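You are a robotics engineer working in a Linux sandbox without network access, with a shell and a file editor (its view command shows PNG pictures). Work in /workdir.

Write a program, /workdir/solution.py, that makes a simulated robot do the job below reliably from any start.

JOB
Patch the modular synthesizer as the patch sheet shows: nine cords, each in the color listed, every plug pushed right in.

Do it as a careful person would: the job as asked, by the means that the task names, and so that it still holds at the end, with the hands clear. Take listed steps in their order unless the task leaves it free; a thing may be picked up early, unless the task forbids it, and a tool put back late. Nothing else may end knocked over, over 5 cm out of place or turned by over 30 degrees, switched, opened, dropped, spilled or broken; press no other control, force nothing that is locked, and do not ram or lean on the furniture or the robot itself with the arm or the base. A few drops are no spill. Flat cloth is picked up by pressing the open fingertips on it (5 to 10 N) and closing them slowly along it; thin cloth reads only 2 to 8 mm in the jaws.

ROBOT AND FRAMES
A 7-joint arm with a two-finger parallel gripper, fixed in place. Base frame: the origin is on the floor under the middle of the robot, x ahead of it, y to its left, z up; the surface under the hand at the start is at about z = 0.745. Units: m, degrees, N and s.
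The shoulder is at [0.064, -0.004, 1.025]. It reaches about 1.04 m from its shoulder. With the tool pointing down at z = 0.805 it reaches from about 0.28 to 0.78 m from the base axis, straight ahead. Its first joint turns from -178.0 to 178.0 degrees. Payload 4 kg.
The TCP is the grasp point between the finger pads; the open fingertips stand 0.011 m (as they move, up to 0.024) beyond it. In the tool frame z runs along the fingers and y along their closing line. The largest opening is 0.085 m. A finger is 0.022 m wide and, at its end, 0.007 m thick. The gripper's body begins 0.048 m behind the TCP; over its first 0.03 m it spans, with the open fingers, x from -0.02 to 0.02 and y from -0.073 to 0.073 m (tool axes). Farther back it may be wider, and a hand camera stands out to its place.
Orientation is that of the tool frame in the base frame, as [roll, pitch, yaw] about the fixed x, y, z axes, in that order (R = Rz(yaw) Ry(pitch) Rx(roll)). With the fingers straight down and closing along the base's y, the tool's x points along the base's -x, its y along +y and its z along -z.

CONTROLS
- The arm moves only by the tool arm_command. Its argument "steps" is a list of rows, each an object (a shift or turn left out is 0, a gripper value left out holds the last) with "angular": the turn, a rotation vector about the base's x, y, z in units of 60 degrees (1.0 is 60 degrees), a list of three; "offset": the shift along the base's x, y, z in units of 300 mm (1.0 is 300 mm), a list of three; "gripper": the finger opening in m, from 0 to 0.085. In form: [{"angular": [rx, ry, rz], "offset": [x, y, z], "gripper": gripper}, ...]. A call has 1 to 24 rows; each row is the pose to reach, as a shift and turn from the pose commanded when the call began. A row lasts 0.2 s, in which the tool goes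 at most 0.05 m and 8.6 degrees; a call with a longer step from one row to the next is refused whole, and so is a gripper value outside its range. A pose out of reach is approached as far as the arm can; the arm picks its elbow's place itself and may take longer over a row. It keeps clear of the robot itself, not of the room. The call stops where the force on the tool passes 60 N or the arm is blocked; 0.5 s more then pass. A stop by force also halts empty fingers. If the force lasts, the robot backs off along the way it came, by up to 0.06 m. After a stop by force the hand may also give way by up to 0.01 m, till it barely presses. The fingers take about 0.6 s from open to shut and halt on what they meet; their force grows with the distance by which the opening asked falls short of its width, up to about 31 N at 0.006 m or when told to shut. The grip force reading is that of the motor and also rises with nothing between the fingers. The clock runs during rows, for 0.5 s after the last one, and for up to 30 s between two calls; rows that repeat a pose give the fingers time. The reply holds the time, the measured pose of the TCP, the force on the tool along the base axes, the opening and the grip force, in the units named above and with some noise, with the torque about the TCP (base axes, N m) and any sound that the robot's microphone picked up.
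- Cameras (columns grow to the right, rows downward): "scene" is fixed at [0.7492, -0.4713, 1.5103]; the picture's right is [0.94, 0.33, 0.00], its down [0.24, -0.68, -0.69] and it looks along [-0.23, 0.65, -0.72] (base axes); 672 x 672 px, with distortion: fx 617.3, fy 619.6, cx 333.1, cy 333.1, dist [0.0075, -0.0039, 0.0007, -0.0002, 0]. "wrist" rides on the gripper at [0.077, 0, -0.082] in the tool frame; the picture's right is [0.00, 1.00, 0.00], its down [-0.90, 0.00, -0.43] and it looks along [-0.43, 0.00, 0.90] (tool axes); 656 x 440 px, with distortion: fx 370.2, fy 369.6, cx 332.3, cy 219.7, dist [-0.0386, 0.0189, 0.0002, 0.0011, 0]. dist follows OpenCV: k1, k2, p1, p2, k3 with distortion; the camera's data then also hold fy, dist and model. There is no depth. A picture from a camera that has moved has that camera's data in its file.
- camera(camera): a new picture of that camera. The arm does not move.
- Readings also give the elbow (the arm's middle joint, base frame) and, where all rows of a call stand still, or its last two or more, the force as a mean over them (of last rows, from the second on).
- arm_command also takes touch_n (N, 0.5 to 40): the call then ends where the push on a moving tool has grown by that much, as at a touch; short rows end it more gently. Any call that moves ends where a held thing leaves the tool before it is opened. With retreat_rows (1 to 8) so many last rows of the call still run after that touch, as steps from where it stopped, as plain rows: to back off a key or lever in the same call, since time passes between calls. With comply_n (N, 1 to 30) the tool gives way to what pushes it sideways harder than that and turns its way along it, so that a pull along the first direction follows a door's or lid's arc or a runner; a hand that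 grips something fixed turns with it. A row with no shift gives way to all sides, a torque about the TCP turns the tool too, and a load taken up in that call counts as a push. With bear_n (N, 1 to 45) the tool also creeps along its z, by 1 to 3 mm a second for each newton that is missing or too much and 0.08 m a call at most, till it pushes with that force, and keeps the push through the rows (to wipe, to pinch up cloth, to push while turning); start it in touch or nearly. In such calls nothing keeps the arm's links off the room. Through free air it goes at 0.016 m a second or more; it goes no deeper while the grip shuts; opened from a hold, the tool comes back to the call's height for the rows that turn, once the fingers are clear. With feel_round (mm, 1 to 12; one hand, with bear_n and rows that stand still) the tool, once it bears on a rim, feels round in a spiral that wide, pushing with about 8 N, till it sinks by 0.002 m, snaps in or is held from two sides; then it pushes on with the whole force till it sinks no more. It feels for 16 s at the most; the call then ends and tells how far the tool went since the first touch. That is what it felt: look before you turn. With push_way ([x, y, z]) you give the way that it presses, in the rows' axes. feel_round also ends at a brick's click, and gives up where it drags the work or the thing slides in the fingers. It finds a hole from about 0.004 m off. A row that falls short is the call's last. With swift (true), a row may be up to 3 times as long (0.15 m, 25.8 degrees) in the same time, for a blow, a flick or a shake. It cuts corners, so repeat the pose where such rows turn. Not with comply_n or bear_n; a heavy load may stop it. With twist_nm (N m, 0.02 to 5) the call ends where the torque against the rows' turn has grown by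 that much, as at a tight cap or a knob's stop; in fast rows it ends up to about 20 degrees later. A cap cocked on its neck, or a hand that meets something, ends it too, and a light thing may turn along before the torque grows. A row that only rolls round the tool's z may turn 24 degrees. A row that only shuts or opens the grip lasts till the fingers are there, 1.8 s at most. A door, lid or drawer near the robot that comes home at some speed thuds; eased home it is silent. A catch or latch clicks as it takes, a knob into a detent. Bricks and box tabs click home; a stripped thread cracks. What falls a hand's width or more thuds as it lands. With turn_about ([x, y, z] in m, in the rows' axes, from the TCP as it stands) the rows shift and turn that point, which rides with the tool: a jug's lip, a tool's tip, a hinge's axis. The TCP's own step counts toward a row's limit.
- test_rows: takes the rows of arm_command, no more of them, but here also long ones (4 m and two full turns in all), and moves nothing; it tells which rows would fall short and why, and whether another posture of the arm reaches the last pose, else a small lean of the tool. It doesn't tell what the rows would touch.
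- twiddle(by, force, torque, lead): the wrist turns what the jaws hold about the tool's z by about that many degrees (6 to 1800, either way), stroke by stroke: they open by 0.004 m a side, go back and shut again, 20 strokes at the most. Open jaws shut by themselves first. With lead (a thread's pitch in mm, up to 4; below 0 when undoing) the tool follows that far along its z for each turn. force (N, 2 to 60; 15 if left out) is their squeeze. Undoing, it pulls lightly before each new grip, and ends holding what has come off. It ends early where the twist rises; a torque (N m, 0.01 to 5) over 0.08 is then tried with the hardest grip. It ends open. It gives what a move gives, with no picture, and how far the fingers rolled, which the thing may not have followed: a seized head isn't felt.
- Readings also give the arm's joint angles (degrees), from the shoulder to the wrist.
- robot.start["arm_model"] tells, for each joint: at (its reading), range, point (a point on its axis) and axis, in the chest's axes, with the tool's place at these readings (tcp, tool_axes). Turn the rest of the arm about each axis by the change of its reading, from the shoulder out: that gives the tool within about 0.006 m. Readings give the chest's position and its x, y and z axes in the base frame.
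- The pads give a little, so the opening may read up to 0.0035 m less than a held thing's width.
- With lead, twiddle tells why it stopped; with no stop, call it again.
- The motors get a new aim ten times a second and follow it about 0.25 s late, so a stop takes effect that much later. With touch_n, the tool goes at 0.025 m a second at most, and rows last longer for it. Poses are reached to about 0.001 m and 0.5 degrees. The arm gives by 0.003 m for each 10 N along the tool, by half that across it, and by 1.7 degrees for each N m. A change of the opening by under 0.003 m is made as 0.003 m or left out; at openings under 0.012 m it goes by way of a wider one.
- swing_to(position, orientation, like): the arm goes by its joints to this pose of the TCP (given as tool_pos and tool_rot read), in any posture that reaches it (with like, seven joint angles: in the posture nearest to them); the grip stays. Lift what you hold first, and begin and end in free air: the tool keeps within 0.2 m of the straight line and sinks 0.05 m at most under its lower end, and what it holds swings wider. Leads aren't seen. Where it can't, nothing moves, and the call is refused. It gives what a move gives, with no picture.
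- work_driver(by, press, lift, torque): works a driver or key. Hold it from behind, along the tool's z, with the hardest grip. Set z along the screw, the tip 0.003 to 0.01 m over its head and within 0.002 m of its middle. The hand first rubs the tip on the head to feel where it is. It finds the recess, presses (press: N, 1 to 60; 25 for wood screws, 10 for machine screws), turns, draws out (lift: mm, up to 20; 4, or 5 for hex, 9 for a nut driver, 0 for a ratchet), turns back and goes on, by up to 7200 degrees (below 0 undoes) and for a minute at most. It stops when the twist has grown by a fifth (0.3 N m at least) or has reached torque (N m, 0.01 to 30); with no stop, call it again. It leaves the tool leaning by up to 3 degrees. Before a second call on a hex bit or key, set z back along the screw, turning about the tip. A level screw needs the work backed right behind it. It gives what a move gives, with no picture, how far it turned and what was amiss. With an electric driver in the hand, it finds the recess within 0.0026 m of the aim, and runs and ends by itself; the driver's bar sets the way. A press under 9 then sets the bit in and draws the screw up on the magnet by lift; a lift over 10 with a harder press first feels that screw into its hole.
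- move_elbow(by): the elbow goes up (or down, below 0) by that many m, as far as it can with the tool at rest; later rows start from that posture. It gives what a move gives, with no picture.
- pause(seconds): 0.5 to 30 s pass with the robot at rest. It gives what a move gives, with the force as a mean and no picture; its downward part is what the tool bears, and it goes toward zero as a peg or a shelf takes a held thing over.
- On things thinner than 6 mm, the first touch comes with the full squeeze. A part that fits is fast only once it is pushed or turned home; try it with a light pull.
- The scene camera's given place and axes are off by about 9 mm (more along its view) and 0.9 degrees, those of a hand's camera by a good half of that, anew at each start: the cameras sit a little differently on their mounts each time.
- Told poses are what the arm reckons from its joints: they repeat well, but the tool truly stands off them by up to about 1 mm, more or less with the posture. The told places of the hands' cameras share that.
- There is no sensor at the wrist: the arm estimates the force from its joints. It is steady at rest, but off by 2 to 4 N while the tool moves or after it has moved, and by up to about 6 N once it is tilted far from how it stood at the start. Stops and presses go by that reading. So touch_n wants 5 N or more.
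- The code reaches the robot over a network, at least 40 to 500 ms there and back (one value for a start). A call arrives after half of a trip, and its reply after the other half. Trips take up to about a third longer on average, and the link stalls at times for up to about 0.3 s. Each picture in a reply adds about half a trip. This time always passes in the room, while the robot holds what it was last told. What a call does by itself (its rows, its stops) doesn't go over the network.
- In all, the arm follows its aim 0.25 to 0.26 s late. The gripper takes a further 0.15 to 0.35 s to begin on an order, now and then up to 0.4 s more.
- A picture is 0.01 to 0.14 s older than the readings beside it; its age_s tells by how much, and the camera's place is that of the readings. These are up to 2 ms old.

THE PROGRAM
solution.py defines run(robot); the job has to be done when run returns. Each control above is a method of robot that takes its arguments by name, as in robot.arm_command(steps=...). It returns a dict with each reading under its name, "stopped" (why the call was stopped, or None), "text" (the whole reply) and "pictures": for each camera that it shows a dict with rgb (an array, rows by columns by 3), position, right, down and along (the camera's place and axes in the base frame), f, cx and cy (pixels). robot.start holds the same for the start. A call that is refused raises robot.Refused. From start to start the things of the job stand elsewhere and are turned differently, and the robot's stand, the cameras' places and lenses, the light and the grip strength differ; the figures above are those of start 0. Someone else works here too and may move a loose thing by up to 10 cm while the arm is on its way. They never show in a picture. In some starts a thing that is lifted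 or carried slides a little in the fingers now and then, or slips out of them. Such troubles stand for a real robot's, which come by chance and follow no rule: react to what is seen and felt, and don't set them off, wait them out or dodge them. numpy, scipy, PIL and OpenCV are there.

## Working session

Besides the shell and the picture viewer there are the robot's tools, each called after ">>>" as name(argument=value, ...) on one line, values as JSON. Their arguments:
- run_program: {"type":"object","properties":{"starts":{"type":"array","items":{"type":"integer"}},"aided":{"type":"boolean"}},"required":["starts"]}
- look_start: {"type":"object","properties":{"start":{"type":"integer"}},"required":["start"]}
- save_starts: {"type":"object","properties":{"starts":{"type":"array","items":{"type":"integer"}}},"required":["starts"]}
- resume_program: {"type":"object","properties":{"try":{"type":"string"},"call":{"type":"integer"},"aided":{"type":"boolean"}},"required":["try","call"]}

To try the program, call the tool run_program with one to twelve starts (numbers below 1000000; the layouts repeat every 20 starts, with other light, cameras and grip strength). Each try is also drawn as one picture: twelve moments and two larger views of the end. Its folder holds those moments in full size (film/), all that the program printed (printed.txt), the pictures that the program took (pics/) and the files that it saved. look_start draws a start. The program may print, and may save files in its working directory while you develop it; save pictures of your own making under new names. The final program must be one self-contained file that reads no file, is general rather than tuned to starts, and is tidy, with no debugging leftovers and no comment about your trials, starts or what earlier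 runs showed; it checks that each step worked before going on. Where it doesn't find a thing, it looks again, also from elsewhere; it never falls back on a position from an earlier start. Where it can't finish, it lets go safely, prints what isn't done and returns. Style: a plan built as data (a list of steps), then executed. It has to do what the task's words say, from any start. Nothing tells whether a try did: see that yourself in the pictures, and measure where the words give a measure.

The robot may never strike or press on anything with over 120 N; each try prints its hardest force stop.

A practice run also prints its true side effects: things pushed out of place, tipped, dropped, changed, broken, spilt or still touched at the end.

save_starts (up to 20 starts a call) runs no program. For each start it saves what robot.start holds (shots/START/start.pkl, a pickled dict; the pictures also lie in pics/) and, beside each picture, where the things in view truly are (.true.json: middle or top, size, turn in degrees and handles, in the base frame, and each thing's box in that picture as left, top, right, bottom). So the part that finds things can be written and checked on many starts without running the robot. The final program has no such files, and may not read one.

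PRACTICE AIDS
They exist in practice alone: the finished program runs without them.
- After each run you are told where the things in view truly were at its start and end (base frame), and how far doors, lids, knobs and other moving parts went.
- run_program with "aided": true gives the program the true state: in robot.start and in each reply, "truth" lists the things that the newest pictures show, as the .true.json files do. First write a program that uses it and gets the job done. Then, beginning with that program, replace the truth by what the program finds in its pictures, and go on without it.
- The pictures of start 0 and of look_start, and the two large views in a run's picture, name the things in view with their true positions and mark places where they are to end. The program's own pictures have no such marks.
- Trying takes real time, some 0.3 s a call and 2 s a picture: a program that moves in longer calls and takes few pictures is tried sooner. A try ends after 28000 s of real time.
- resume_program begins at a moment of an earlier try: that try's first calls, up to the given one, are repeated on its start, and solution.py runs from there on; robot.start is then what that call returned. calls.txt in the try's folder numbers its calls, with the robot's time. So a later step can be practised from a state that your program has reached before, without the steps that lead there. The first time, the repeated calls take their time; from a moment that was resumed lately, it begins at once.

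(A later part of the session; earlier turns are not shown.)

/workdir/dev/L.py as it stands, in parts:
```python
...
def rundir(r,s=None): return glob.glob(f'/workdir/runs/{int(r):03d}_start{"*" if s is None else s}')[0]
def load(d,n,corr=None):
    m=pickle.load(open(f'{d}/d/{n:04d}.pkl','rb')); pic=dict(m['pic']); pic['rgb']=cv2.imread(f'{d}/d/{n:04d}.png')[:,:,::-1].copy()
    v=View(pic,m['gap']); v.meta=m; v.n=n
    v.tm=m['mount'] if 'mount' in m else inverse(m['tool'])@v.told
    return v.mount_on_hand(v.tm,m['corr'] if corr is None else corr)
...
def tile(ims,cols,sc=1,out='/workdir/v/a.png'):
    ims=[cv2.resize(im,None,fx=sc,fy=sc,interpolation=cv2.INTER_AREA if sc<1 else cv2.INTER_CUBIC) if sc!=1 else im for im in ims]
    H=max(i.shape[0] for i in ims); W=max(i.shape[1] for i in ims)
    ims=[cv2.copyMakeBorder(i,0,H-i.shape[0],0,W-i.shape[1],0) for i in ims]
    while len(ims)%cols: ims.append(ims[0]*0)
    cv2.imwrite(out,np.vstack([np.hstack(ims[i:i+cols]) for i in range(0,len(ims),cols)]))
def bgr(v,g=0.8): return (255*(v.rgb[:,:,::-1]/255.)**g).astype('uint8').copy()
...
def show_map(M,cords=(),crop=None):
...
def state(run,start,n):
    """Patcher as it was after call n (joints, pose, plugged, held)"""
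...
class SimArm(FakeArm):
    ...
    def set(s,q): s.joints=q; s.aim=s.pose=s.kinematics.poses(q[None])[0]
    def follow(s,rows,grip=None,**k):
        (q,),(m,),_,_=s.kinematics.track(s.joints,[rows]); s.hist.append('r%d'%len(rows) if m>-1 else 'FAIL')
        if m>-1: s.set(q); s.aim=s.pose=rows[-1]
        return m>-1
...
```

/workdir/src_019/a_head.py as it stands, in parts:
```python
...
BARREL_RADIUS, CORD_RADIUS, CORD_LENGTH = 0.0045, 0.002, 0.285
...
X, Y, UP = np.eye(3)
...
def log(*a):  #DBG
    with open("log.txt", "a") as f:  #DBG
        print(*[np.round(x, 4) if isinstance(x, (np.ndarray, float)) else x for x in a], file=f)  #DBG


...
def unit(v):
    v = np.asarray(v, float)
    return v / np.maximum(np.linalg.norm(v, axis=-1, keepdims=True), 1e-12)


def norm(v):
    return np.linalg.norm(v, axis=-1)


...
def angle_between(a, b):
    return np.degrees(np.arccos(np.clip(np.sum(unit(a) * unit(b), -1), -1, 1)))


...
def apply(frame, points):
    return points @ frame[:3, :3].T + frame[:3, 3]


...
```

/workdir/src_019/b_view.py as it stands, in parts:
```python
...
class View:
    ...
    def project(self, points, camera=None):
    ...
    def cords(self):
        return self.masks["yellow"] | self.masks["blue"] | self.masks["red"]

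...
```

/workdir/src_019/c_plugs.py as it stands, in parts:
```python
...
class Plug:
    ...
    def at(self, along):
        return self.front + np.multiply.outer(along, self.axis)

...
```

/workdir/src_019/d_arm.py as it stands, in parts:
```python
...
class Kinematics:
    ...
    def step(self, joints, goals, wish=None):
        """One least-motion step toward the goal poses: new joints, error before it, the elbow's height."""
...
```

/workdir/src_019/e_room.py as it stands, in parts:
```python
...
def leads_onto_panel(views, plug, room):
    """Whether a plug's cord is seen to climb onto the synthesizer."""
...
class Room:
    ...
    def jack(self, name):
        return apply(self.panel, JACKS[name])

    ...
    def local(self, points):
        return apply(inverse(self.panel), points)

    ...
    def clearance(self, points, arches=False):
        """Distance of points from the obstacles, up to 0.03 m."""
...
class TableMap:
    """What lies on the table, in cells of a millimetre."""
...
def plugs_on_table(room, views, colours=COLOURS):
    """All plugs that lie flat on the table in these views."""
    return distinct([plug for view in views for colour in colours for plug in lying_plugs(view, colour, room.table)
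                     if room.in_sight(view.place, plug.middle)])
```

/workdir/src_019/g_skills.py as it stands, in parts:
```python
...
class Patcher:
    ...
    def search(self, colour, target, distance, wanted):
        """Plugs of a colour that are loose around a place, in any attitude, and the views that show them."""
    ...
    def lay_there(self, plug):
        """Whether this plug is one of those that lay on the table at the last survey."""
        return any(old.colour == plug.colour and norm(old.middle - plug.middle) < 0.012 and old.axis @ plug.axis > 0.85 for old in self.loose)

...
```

View /workdir/v/a.png

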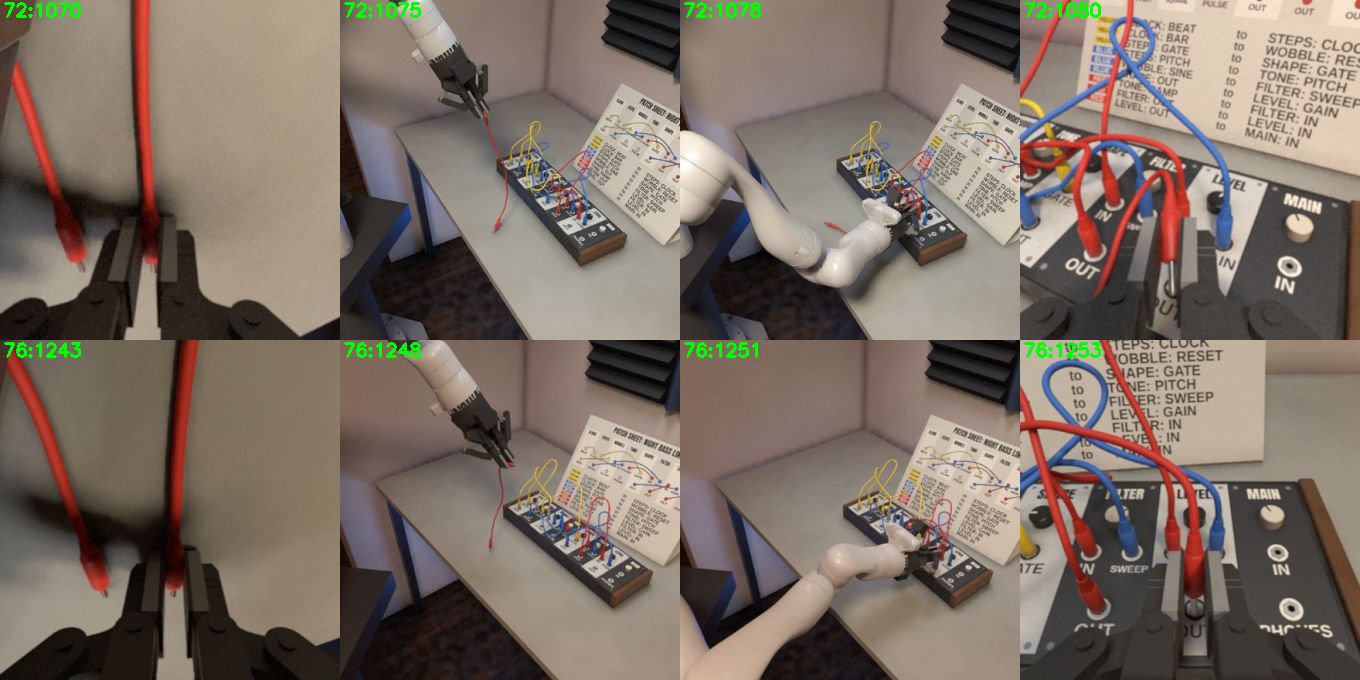

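```bash
cd /workdir/dev; cat > prof.py <<'EOF'
import glob,re,numpy as np
out=[]
for f in sorted(glob.glob('/workdir/runs/01[789]_start*/log.txt')):
    L=open(f).read().split('\n')
    for i,l in enumerate(L):
        if not l.startswith('RESULT '): continue
        k=i-1; P=[]
        while not ' look ' in L[k]:
            if L[k].startswith('   push'):
                a=[np.array(x.split(),float) for x in re.findall(r'\[([^\]]*)\]',L[k])]; P.append((-a[0][2],a[1][2],a[2][2],np.hypot(*a[1][:2])))
            k-=1
        P=np.array(P[::-1]); 
        j=next(n for n in range(len(P)) if P[n,0]>7)
        P[j+1:,0]+=P[j,0]
        nxt=[s for s in L[i+1:i+150] if s.startswith(('RESULT','STEP','TROUBLE'))]
        r2=[]
        for s in nxt:
            if s.startswith('RESULT2'): r2.append(s)
            else: break
        ok='NO SNAP' not in l or any('NO SNAP' not in s for s in r2)
        first=next((d for d,g,_,_ in P if g>1.5),99)
        out.append((ok,'NO SNAP' not in l,first,P[-1,0],P[j,1],f.split('/')[-2],l[7:60]))
ok=[o for o in out if o[0]]
print(len(out),len(ok),'snap at once',sum(o[1] for o in ok))
print('first give depth',np.percentile([o[2] for o in ok],[0,1,10,50,90,95,99,100]))
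print('end depth nosnap ok',np.percentile([o[3] for o in ok if not o[1]],[0,1,10,50,90,99,100]))
print('end depth snap',np.percentile([o[3] for o in ok if o[1]],[0,1,10,50,90,99,100]))
for o in sorted([o for o in ok if not o[1]],key=lambda o:-o[2])[:8]: print(o)
print()
for o in out:
    if not o[0]: print(o)
EOF
python3 prof.py | sed 's/np.float64//g' | cut -c1-200
```

```text
Traceback (most recent call last):
  File "/workdir/dev/prof.py", line 13, in <module>
    j=next(n for n in range(len(P)) if P[n,0]>7)
StopIteration
```

```bash
cd /workdir/dev; sed -i 's/P\[n,0\]>7)/P[n,0]>6.94)/' prof.py; python3 prof.py | sed 's/np.float64//g' | cut -c1-200
```

```text
571 563 snap at once 478
first give depth [-0.2    0.4    2.3    4.5    6.68   8.5    9.038 14.8  ]
end depth nosnap ok [ 7.6    8.104  9.8   11.7   16.3   17.716 17.8  ]
end depth snap [ 7.6    8.777 10.07  12.5   14.4   15.423 16.   ]
(True, False, (5.9), (15.799999999999999), (4.2), '019_start72', 'CLOCK: BAR NO SNAP (0, 0) load 19.8 surface None')
(True, False, (5.2), (12.100000000000001), (3.4), '019_start62', 'CLOCK: BAR NO SNAP (0, 0) load 21.9 surface None')
(True, False, (5.1), (12.0), (2.6), '019_start60', 'LEVEL: IN NO SNAP (0, 0) load 21.8 surface None')
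(True, False, (5.0), (17.799999999999997), (3.1), '017_start27', 'LEVEL: OUT NO SNAP (0, 0) load 11.3 surface None')
(True, False, (5.0), (15.6), (2.7), '019_start60', 'TONE: RAMP NO SNAP (0, 0) load 19.9 surface None')
(True, False, (4.9), (11.1), (4.5), '017_start25', 'TONE: RAMP NO SNAP (0, 0) load 21.9 surface None')
(True, False, (4.9), (13.5), (4.7), '018_start50', 'TONE: RAMP NO SNAP (0, 0) load 20.6 surface None')
(True, False, (4.9), (13.7), (5.4), '018_start50', 'LEVEL: IN NO SNAP (0, 0) load 21.3 surface None')

(False, False, (10.0), (14.5), (0.5), '017_start32', 'LEVEL: OUT NO SNAP (0, 0) load 20.7 surface None')
(False, False, (2.6), (9.7), (9.5), '018_start41', 'WOBBLE: SINE NO SNAP (1.8, 0) load 20.7 surface 0.001')
(False, False, (3.2), (15.799999999999999), (10.7), '018_start56', 'LEVEL: OUT NO SNAP (0, 0) load 14.0 surface None')
(False, False, (14.299999999999999), (17.2), (-0.2), '019_start62', 'LEVEL: OUT NO SNAP (0, 0) load 20.5 surface None')
(False, False, (15.4), (15.7), (-0.1), '019_start62', 'LEVEL: OUT NO SNAP (0, 0) load 11.5 surface None')
(False, False, (11.7), (15.8), (1.4), '019_start62', 'LEVEL: OUT NO SNAP (0, 0) load 14.7 surface None')
(False, False, (3.3), (16.7), (5.6), '019_start67', 'FILTER: OUT NO SNAP (0, 0) load 19.7 surface None')
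(False, False, (15.2), (16.1), (-0.8), '019_start72', 'LEVEL: OUT NO SNAP (0, 0) load 7.1 surface None')
```

```bash
cd /workdir/dev; cat > t59.py <<'EOF'
import L
from L import *
L.log=lambda *a: None
seen=set(); ims=[]
for d in sorted(glob.glob('/workdir/runs/01[789]_start*'))[::-1]:
    s=int(d.split('start')[1]); run=int(d.split('/')[-1][:3])
    if s%20 in seen: continue
    seen.add(s%20)
    text=open(d+'/log.txt').read(); ns=eval(re.search(r'^survey (\[[^\]]*\])',text,re.M).group(1))
    p=state(run,s,ns[-1]); vs=[load(d,n) for n in ns]
    M=TableMap(p.room,vs); loose=plugs_on_table(p.room,vs); cords=M.cords(loose)
    met=set()
    for a in cords:
        for b in cords:
            if b.plug is not a.plug and b.plug is not a.other and a.plug is not b.other:
                pa=np.vstack([a.path,a.plug.at(np.linspace(-0.034,0.014,10))]); pb=np.vstack([b.path,b.plug.at(np.linspace(-0.034,0.014,10))])
                if norm((pa[:,None]-pb)[...,:2]).min()<0.005: met.add(''.join(sorted(a.plug.colour[0]+b.plug.colour[0])))
    print(s%20,run,s,len(loose),sorted(met),flush=True)
    im=show_map(M,[])[150:560,200:1080]; im=cv2.resize(im,None,fx=0.39,fy=0.39,interpolation=cv2.INTER_AREA); cv2.putText(im,str(s%20),(3,16),0,.6,(0,255,0),2); ims.append((s%20,im))
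tile([im for _,im in sorted(ims,key=lambda x:x[0])],4)
EOF
python3 t59.py | sort -n
```

```text
0 19 60 18 ['br', 'by', 'ry']
1 19 61 18 ['br', 'rr']
2 19 62 18 ['bb', 'rr']
3 19 63 18 ['br', 'by', 'ry']
4 19 64 18 ['by']
5 19 65 18 ['bb', 'by', 'rr']
6 18 46 18 ['br', 'by', 'rr']
7 19 67 18 ['br', 'by']
8 18 48 18 ['br', 'rr', 'ry']
9 18 49 18 ['bb', 'br', 'by']
10 18 50 18 ['by', 'ry']
11 18 51 18 ['br', 'by', 'ry']
12 19 72 18 ['bb']
13 19 73 18 ['bb', 'br', 'by']
14 19 74 18 ['by', 'ry']
15 18 55 18 ['br']
16 19 76 18 ['bb', 'by']
17 19 77 18 ['ry']
18 18 58 18 ['br', 'by']
19 18 59 18 ['br']
```

View /workdir/v/a.png

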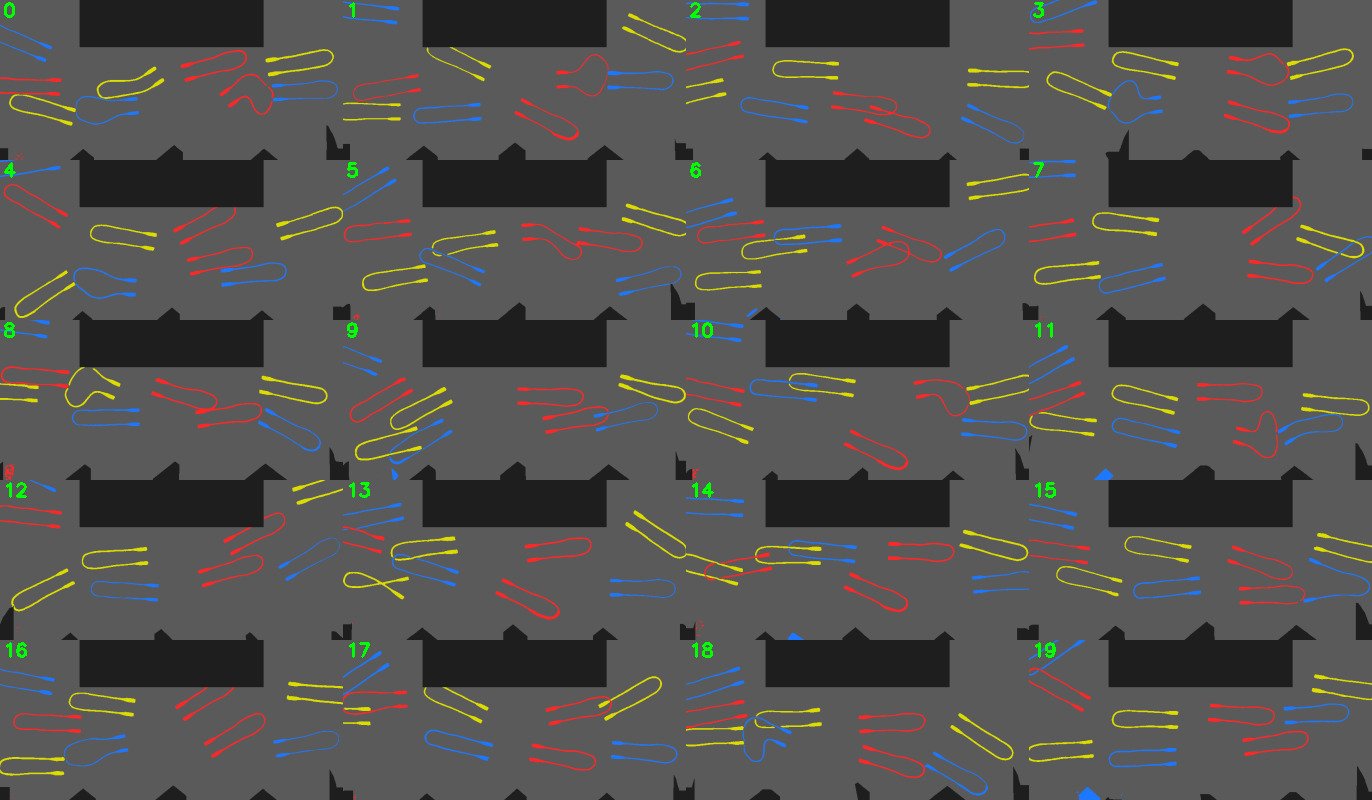

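```bash
cd /workdir/dev; cat > t60.py <<'EOF'
import L
from L import *
L.log=lambda *a: None
from multiprocessing import Pool
def job(d):
    s=int(d.split('start')[1]); run=int(d.split('/')[-1][:3])
    text=open(d+'/log.txt').read(); ns=eval(re.search(r'^survey (\[[^\]]*\])',text,re.M).group(1))
    p=state(run,s,ns[-1]); vs=[load(d,n) for n in ns]
    M=TableMap(p.room,vs); loose=plugs_on_table(p.room,vs); cords=M.cords(loose)
    out=[]
    for c in cords:
        cl=p.room.clearance(c.path)
        if cl.min()<0.028: out.append(f"{c.plug.colour[0]}{(p.room.local(c.plug.middle)[:2]*1e3).round().astype(int).tolist()} {'T' if c.other else 'F'} n{len(c.path)} {cl.min()*1e3:.0f}")
    return s%20,s,out
with Pool(6) as P:
    for r in sorted(P.map(job,sorted(glob.glob('/workdir/runs/01[789]_start*')))):
        if r[2]: print(r[0],r[1],' | '.join(r[2]))
EOF
python3 t60.py; for s in 64 67 72 76 61; do echo == $s; grep -E "^(STEP|TROUBLE|  take)|panel moved.* [23] " ../runs/019_start$s/log.txt | grep -A2 -E "red plug.* 1$" | grep -v "^--" | tr -s ' ' | cut -c1-110 | head -9; done
```

```text
0 20 r[36, -117] T n59 9 | r[46, -152] T n59 9
0 60 r[46, -152] T n59 10 | r[36, -118] T n59 10
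1 41 y[-88, -151] F n29 3 | y[-72, -118] F n17 2 | r[118, -136] T n59 20 | r[118, -172] T n59 20
1 61 y[-73, -118] F n17 1 | y[-88, -150] F n29 2 | r[119, -136] F n59 20 | r[119, -172] F n59 19
3 63 y[-76, -148] T n59 13 | y[-69, -112] T n59 13 | r[86, -99] T n59 18 | r[80, -135] T n59 17
4 24 r[33, -159] T n57 0 | r[16, -127] T n57 0
4 64 r[33, -159] T n58 0 | r[16, -127] T n58 0
7 27 y[-123, -139] T n59 15 | y[-119, -103] T n59 15 | r[116, -131] T n59 0 | r[139, -160] T n59 0
7 67 r[117, -130] T n59 0 | r[138, -159] T n59 0 | y[-123, -139] T n59 16 | y[-119, -103] T n59 16
8 48 y[-142, -112] T n60 0 | y[-157, -145] T n60 0
10 50 y[-19, -106] T n59 17 | y[-24, -142] T n59 17
12 32 r[143, -103] T n59 0 | r[161, -134] T n59 0
12 72 r[144, -102] T n59 0 | r[162, -134] T n58 0
15 55 y[-37, -120] T n59 25 | y[-44, -156] T n59 25
16 56 y[-105, -105] T n59 16 | y[-110, -141] T n59 16 | r[21, -117] F n13 1 | r[41, -148] F n25 1
16 76 y[-110, -140] T n59 16 | y[-104, -105] T n59 16 | r[41, -148] F n25 1 | r[21, -118] F n13 2
17 57 y[-95, -155] T n59 0 | y[-79, -122] T n59 0 | r[92, -127] T n59 26 | r[100, -162] T n59 26
17 77 y[-79, -122] T n59 0 | y[-95, -155] T n59 0 | r[99, -163] T n59 26 | r[91, -127] T n59 26
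== 64
STEP put a red plug into TONE: RAMP 1
 take [ 48. -242. -46.] [-0.97 -0.22 -0. ] misfit 0.25 near 0.20 68 1 [-0. 0. 1.] 0.0
STEP put a red plug into FILTER: IN 2
STEP put a red plug into LEVEL: IN 1
 take [ 23. -165. -46.] [-0.88 -0.47 -0.06] misfit 0.25 near 0.27 68 1 [-0. 0. 1.] 0.0
STEP put a red plug into FILTER: OUT 2
STEP put a red plug into LEVEL: OUT 1
 take [-282. -112. -46.] [ 0.92 -0.38 -0. ] misfit 0.30 near 0.32 68 1 [ 0. -0. 1.] 0.0
STEP put a red plug into MAIN: IN 2
== 67
STEP put a red plug into TONE: RAMP 1
 take [ 119. -245. -46.] [-0.99 0.12 -0. ] misfit 0.22 near 0.24 68 1 [-0. 0. 1.] 0.0
STEP put a red plug into FILTER: IN 2
STEP put a red plug into LEVEL: IN 1
 take [ 128. -166. -46.] [-0.8 -0.59 -0. ] misfit 0.20 near 0.22 68 1 [ 0. -0. 1.] 0.0
 panel moved [ 5.142 9.3258 -1.697 ] 3 0.2878
STEP put a red plug into LEVEL: IN 1
 take [ 251. -106. -46.] [-0.75 0.65 -0.05] misfit 0.25 near 0.31 60 1 [-0. 0. 1.] 16.5
TROUBLE the plug gives way in the fingers 
== 72
STEP put a red plug into TONE: RAMP 1
 take [ 69. -186. -46.] [-0.96 -0.29 -0. ] misfit 0.26 near 0.22 68 1 [-0. 0. 1.] 0.0
STEP put a red plug into FILTER: IN 2
STEP put a red plug into LEVEL: IN 1
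 take [-287. -70. -46.] [ 0.99 -0.12 -0. ] misfit 0.19 near 0.12 68 1 [-0. 0. 1.] 0.0
STEP put a red plug into FILTER: OUT 2
STEP put a red plug into LEVEL: OUT 1
 take [ 150. -140. -46.] [-0.88 -0.48 -0. ] misfit 0.27 near 0.22 76 1 [-0. 0. 1.] 1.8597
TROUBLE the plug does not stand in the jack 
== 76
STEP put a red plug into TONE: RAMP 1
 take [ 102. -248. -46.] [-0.85 -0.52 -0. ] misfit 0.24 near 0.20 68 1 [-0. 0. 1.] 0.0
STEP put a red plug into FILTER: IN 2
STEP put a red plug into LEVEL: IN 1
 take [-234. -124. -46.] [ 0.99 0.15 -0. ] misfit 0.23 near 0.18 68 1 [-0. 0. 1.] 0.0
STEP put a red plug into FILTER: OUT 2
STEP put a red plug into LEVEL: OUT 1
 take [ 30. -153. -46.] [-0.85 -0.53 -0. ] misfit 0.22 near 0.19 68 1 [-0. 0. 1.] 0.0
TROUBLE the plug has moved in the fingers 
== 61
STEP put a red plug into TONE: RAMP 1
 take [ 1. -237. -46.] [-0.89 0.45 -0. ] misfit 0.27 near 0.31 68 1 [-0. 0. 1.] 0.0
STEP put a red plug into FILTER: IN 2
STEP put a red plug into LEVEL: IN 1
 take [-248. -144. -46.] [ 0.99 0.17 -0.03] misfit 0.25 near 0.23 68 1 [ 0. -0. 1.] 0.0
STEP put a red plug into FILTER: OUT 2
STEP put a red plug into LEVEL: OUT 1
 take [ 106. -173. -46.] [-1. -0.03 -0.05] misfit 0.22 near 0.21 68 1 [-0. 0. 1.] 0.0
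STEP put a red plug into MAIN: IN 2
```

```bash
cd /workdir/dev; nproc; cat > t61.py <<'EOF'
import L
from L import *
L.log=lambda *a: None
from multiprocessing import Pool
def job(d):
    s=int(d.split('start')[1]); run=int(d.split('/')[-1][:3]); lines=open(d+'/log.txt').read().split('\n'); out=[]; sv=None; first=None; done=set(); total=0
    for i,l in enumerate(lines):
        if l.startswith('survey'): sv=eval(re.search(r'(\[[^\]]*\])',l).group(1))
        if l.startswith('RESULT '): first=re.match(r'RESULT (\w+: \w+)',l).group(1)
        if l.startswith('  landing'): land=np.array(re.search(r'\[([^\]]*)\]',l).group(1).split(),float)
        if l.startswith('STEP') and l.endswith(' 2') and tuple(sv) not in done:
            done.add(tuple(sv)); total+=1
            seg=[]
            for m in lines[i+1:]:
                if m.startswith(('STEP','  take','UNPLUG','TROUBLE')): break
                seg.append(m)
            ns=sum([eval(re.search(r'(\[[^\]]*\])',m).group(1)) for m in seg if m.startswith('  search')],[])
            sure=[eval(m[7:]) for m in seg if m.startswith('  sure')][-1]
            p=state(run,s,ns[-1]); room=p.room
            p.loose=plugs_on_table(room,[load(d,n) for n in sv]); vs=[load(d,n) for n in ns]
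            end=apply(room.panel,np.array(min(sure,key=lambda q:norm(np.array(q)/1e3-land)))/1e3 if sure else land)
            plugs=[q for q in plugs_on_table(room,vs) if norm(q.front-end)>0.012]
            strays=[q for q in plugs if not p.lay_there(q)]
            if strays:
                M=TableMap(room,vs); lead=np.linspace(room.jack(first),end,40)
                for q in strays:
                    c=M.follow(q,[o for o in plugs if o.colour==q.colour and o is not q])
                    dist=norm((np.vstack([c.path,q.at(np.linspace(-0.03,0.01,5))])[:,None]-lead)[...,:2]).min()
                    if dist<0.03: out.append(f"{run}:{s}:{ns[0]} {room.plugged[first]} {first} sure={bool(sure)} stray {q.colour} {(room.local(q.middle)[:2]*1e3).round()} fit {q.misfit*1e3:.2f} n{len(c.path)} {'T' if c.other else 'F'} d={dist*1e3:.0f} end {(room.local(end)[:2]*1e3).round()}")
    return total,out
with Pool(6) as P:
    R=P.map(job,sorted(glob.glob('/workdir/runs/01[789]_start*')),1)
print(sum(r[0] for r in R))
for r in R:
    for l in r[1]: print(l)
EOF
timeout 570 python3 t61.py
```

```text
2multiprocessing.pool.RemoteTraceback: 
"""
Traceback (most recent call last):
  File "/workdir/dev/t61.py", line 18, in job
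    sure=[eval(m[7:]) for m in seg if m.startswith('  sure')][-1]
         ~~~~~~~~~~~~~~~~~~~~~~~~~~~~~~~~~~~~~~~~~~~~~~~~~~~~^^^^
IndexError: list index out of range
"""

The above exception was the direct cause of the following exception:

Traceback (most recent call last):
  File "/workdir/dev/t61.py", line 32, in <module>
    R=P.map(job,sorted(glob.glob('/workdir/runs/01[789]_start*')),1)
IndexError: list index out of range
```

```bash
cd /workdir/dev; sed -i "s/sure=\[eval(m\[7:\]) for m in seg if m.startswith('  sure')\]\[-1\]/sure=([[]]+[eval(m[7:]) for m in seg if m.startswith('  sure')])[-1]\n            if not ns: continue/; s/Pool(6)/Pool(2)/" t61.py; python3 t61.py > /tmp/t61.txt 2>&1; cat /tmp/t61.txt
```

```text
222
17:27:1101 red LEVEL: IN sure=True stray red [ 38. -83.] fit 0.49 n2 F d=2 end [ 31. -82.]
18:41:132 yellow CLOCK: BEAT sure=False stray yellow [-313.  -49.] fit 0.24 n13 F d=8 end [-393. -117.]
18:41:1744 red LEVEL: OUT sure=False stray red [227. -76.] fit 0.44 n2 F d=17 end [ 304. -201.]
18:41:1744 red LEVEL: OUT sure=False stray red [214. -76.] fit 0.45 n2 F d=17 end [ 304. -201.]
18:46:72 yellow CLOCK: BEAT sure=False stray yellow [-347. -149.] fit 0.21 n33 F d=26 end [-337. -183.]
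18:49:223 yellow CLOCK: BEAT sure=False stray yellow [-393.  -81.] fit 0.17 n31 F d=16 end [-393. -118.]
18:53:206 yellow CLOCK: BEAT sure=False stray blue [-156. -207.] fit 0.25 n60 T d=14 end [-358. -163.]
18:53:206 yellow CLOCK: BEAT sure=False stray blue [-129. -185.] fit 0.26 n60 T d=14 end [-358. -163.]
18:53:1715 blue STEPS: PITCH sure=False stray red [-321. -139.] fit 0.10 n33 F d=23 end [-323. -180.]
18:53:1715 blue STEPS: PITCH sure=False stray red [-264. -141.] fit 0.16 n2 F d=3 end [-323. -180.]
18:53:1715 blue STEPS: PITCH sure=False stray red [-253. -140.] fit 0.16 n2 F d=3 end [-323. -180.]
18:56:1428 red LEVEL: OUT sure=True stray red [  86. -140.] fit 0.24 n11 F d=10 end [  12. -137.]
19:60:314 yellow CLOCK: BEAT sure=False stray yellow [-256.  -26.] fit 0.20 n16 F d=2 end [-393. -118.]
19:61:126 yellow CLOCK: BEAT sure=False stray yellow [-318.  -53.] fit 0.19 n59 F d=6 end [-392. -117.]
19:62:684 red LEVEL: IN sure=True stray red [  16. -118.] fit 0.27 n6 F d=1 end [ -36. -142.]
19:62:684 red LEVEL: IN sure=True stray red [  30. -248.] fit 0.31 n59 F d=10 end [ -36. -142.]
19:62:684 red LEVEL: IN sure=True stray red [  22. -124.] fit 0.33 n2 F d=10 end [ -36. -142.]
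19:77:175 yellow CLOCK: BEAT sure=True stray yellow [-299. -105.] fit 0.17 n12 F d=3 end [-302. -125.]
19:77:333 red TONE: RAMP sure=True stray yellow [ 143. -129.] fit 0.42 n11 F d=2 end [ 185. -150.]
```

```bash
cd /workdir/dev; cat > mm.py <<'EOF'
import sys,glob,cv2,numpy as np
# mm.py cols scale run:start:n ...
cols,sc=int(sys.argv[1]),float(sys.argv[2]); ims=[]
for a in sys.argv[3:]:
    run,s,n=a.split(':'); f=glob.glob(f'/workdir/runs/{int(run):03d}_start{s}/d/{int(n):04d}*.png')[0]; im=cv2.imread(f)
    if f.endswith('s.png'): im=im[60:500,8:664]
    im=cv2.resize((255*(im/255.)**0.8).astype('uint8'),None,fx=sc,fy=sc,interpolation=cv2.INTER_AREA); cv2.putText(im,f'{s}:{n}',(3,16),0,.6,(0,255,0),2); ims.append(im)
while len(ims)%cols: ims.append(ims[0]*0)
cv2.imwrite('/workdir/v/a.png',np.vstack([np.hstack(ims[i:i+cols]) for i in range(0,len(ims),cols)]))
EOF
python3 mm.py 3 0.66 18:53:206 18:53:1715 19:62:684 19:77:175 19:77:333 18:56:1428
```

```text
(no output)
```

View /workdir/v/a.png

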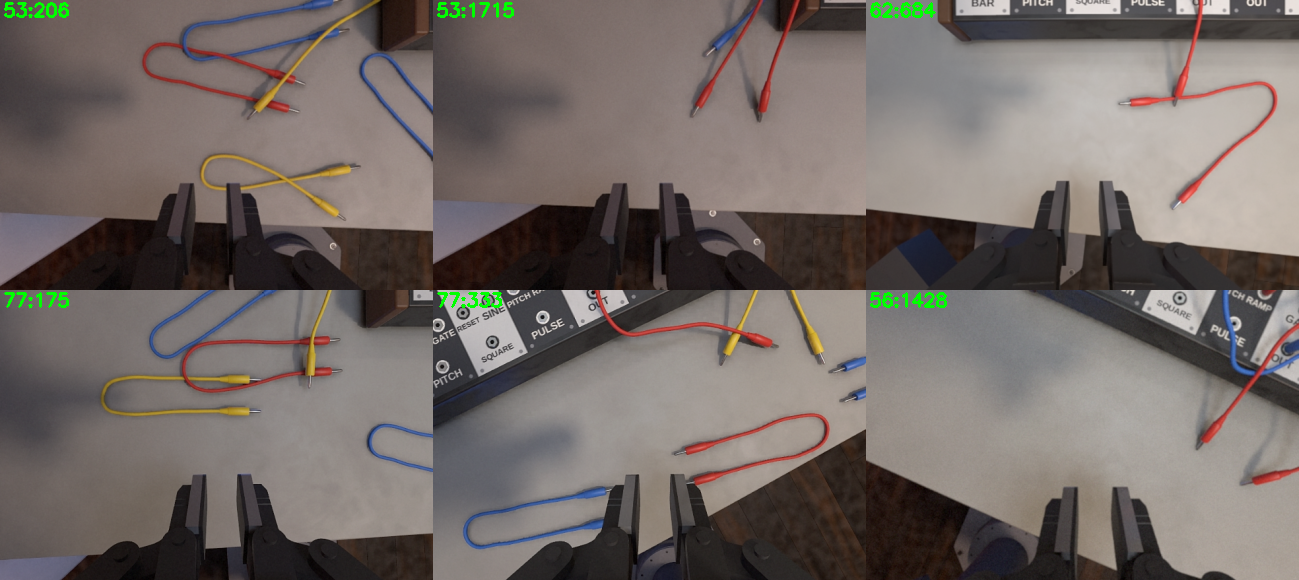

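```bash
cd /workdir; awk '/STEP put a red plug into FILTER: OUT 2/{f=1} f&&/^RESULT /{print; exit} f' runs/019_start62/log.txt | tr -s ' ' | grep -vE "^ (#|push|panel moved)" | cut -c1-260; cd dev; python3 mm.py 3 0.66 19:62:684 19:62:686 19:62:688 19:62:690 19:62:692 19:62:697 2>&1 | tail -1; grep -E "#(68|69)[0-9] look" ../runs/019_start62/log.txt | awk '{print $1}' | tr '\n' ' '
```

```text
STEP put a red plug into FILTER: OUT 2
 search [684, 686, 688] [ -36. -142. -46.][-1. -0.1 -0. ]0.39 [ 17. -136. -44.][-0.1 -0.8 -0.6]0.41
 sure [[-36.0, -142.0, -46.0], [17.0, -136.0, -44.0]]
 free fit [690, 692] gaps [3.2 0.4 0.3] tilt 0.2 misfit 0.20 spread 34
 free fit [690, 692, 694] gaps [ 1.7 -0.5 0.6] tilt -2.7 misfit 0.22 spread 34
 take [ -37. -142. -46.] [-0.99 -0.1 -0. ] misfit 0.23 near 0.24 68 1 [ 0. -0. 1.] 0.0
 held [-0.0116 0.0003 0.0294] [-0.9279 0.0027 0.3727] 0.0092 29.3
 overhang True 0.0
 paths 88 ok 44 best margin 31.8037
 path 0 0.0 29.704 20.1985
 hover overhang 0.0
RESULT FILTER: OUT snap (0, 0) load 8.8 surface None
#680 #682 #684 #686 #688 #690 #692 #694 #697 
```

```bash
cd /workdir/dev; cat > t62.py <<'EOF'
import L
from L import *
L.log=lambda *a: None
cases=[]
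for d in sorted(glob.glob('/workdir/runs/01[5-9]_start*')):
    s=int(d.split('start')[1]); run=int(d.split('/')[-1][:3]); lines=open(d+'/log.txt').read().split('\n'); colour=None; last=None
    for i,l in enumerate(lines):
        if l.startswith('STEP'): colour=l.split()[3]; step=l; ns=[]
        if l.startswith('  search'): last=eval(re.search(r'(\[[^\]]*\])',l).group(1)); found=re.findall(r'\[([^\],]*)\]\[([^\]]*)\]',l)
        if l.startswith('  sure'):
            sure=eval(l[7:])
            if len(sure)>1:
                nxt=next((m for m in lines[i:i+60] if m.startswith(('  take','UNPLUG','TROUBLE'))),'')
                print(run,s,last,step[9:],sure,re.sub(' +',' ',nxt)[:28])
EOF
python3 t62.py
```

```text
17 27 [154, 156, 158] a yellow plug into STEPS: CLOCK 0 [[-69.0, -104.0, -40.0], [-72.0, -106.0, -33.0]]  take [ -69. -105. -39.] [ 0
18 56 [362, 364, 366] a red plug into FILTER: IN 2 [[11.0, -124.0, -47.0], [31.0, -154.0, -47.0], [93.0, -111.0, -41.0]]  take [ 93. -111. -40.] [ 0.
18 56 [1040, 1042, 1044] a yellow plug into WOBBLE: RESET 2 [[24.0, -162.0, -38.0], [24.0, -158.0, -48.0]]  take [ 24. -162. -39.] [ 0.
18 56 [1428, 1430, 1432] a red plug into MAIN: IN 2 [[12.0, -137.0, -43.0], [79.0, -154.0, -41.0]]  take [ 11. -138. -41.] [ 0.
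19 61 [399, 403, 408] a red plug into FILTER: IN 2 [[151.0, -171.0, -41.0], [107.0, -173.0, -45.0]]  take [ 152. -171. -44.] [ 0
19 61 [1475, 1477, 1479] a blue plug into LEVEL: GAIN 2 [[231.0, -153.0, -45.0], [8.0, 7.0, -34.0]]  take [ 231. -153. -45.] [ 0
19 62 [684, 686, 688] a red plug into FILTER: OUT 2 [[-36.0, -142.0, -46.0], [17.0, -136.0, -44.0]]  take [ -37. -142. -46.] [-0
19 67 [2506, 2508, 2510] a red plug into MAIN: IN 2 [[-72.0, -148.0, -43.0], [170.0, -73.0, -43.0]]  take [ -73. -147. -46.] [-0
19 76 [360, 362, 364] a red plug into FILTER: IN 2 [[178.0, -151.0, -46.0], [11.0, -124.0, -47.0]]  take [ 178. -151. -46.] [ 0
19 77 [997, 999, 1004] a blue plug into LEVEL: GAIN 2 [[155.0, -118.0, -41.0], [15.0, -13.0, -11.0]]  take [ 155. -118. -41.] [ 0
```

```bash
cd /workdir/dev; cat > t63.py <<'EOF'
import L
from L import *
L.log=lambda *a: None
ims=[]
for run,s,ns,colour,jack in ((18,56,[362,364,366],'red','TONE: RAMP'),(19,61,[399,403,408],'red','TONE: RAMP'),(19,62,[684,686,688],'red','LEVEL: IN'),(19,76,[360,362,364],'red','TONE: RAMP')):
    d=rundir(run,s); p=state(run,s,ns[-1]); room=p.room; vs=[load(d,n) for n in ns]; it=iter(vs)
    p.pilot.look_at=lambda *a,**k: next(it)
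    root=room.jack(jack)+UP*0.034
    plugs,_=p.search(colour,None,0.28,lambda pts: norm(pts-root)<CORD_LENGTH+0.01)
    M=TableMap(room,vs); cords=M.cords(plugs_on_table(room,vs,[colour])); im=bgr(vs[0])
    for q in plugs:
        ok=leads_onto_panel(vs,q,room); n,k,share,path=leads_onto_panel.info
        w=unit(np.diff(path[:k+2],axis=0)); bend=[angle_between(w[i],w[i+4]) for i in range(len(w)-4)]
        whole=[bool(c.other) for c in cords if norm(c.plug.middle-q.middle)<0.008]
        print(run,s,(room.local(q.front)*1e3).round(),ok,n,k,share,'bend',round(max(bend,default=0)),'total',round(sum(angle_between(w[:-1],w[1:]))),'whole',whole)
        cv2.polylines(im,[np.round(vs[0].project(path)).astype(np.int32)],False,(0,255,0),1)
    ims.append(im)
tile(ims,2,0.9)
EOF
python3 t63.py
```

```text
18 56 [  31. -154.  -44.] True 38 21 1.0 bend 58 total 128 whole [False]
18 56 [  12. -124.  -43.] True 36 23 0.7 bend 92 total 227 whole [False]
18 56 [  93. -112.  -42.] True 53 6 1.0 bend 13 total 24 whole []
19 61 [ 151. -171.  -41.] True 4 21 1.0 bend 18 total 60 whole []
19 61 [ 107. -173.  -45.] False 0 0 1.0 bend 0 total 0 whole [True]
19 61 [ 107. -137.  -45.] False 0 0 1.0 bend 0 total 0 whole [True]
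19 62 [ -37. -142.  -46.] True 4 20 1.0 bend 69 total 119 whole [True]
19 62 [  17. -136.  -44.] True 3 10 1.0 bend 14 total 33 whole []
19 76 [ 178. -151.  -46.] True 4 31 1.0 bend 44 total 138 whole [False]
19 76 [  11. -124.  -47.] True 5 37 0.8 bend 96 total 363 whole [False]
19 76 [  30. -153.  -47.] False 0 0 1.0 bend 0 total 0 whole [False]
```

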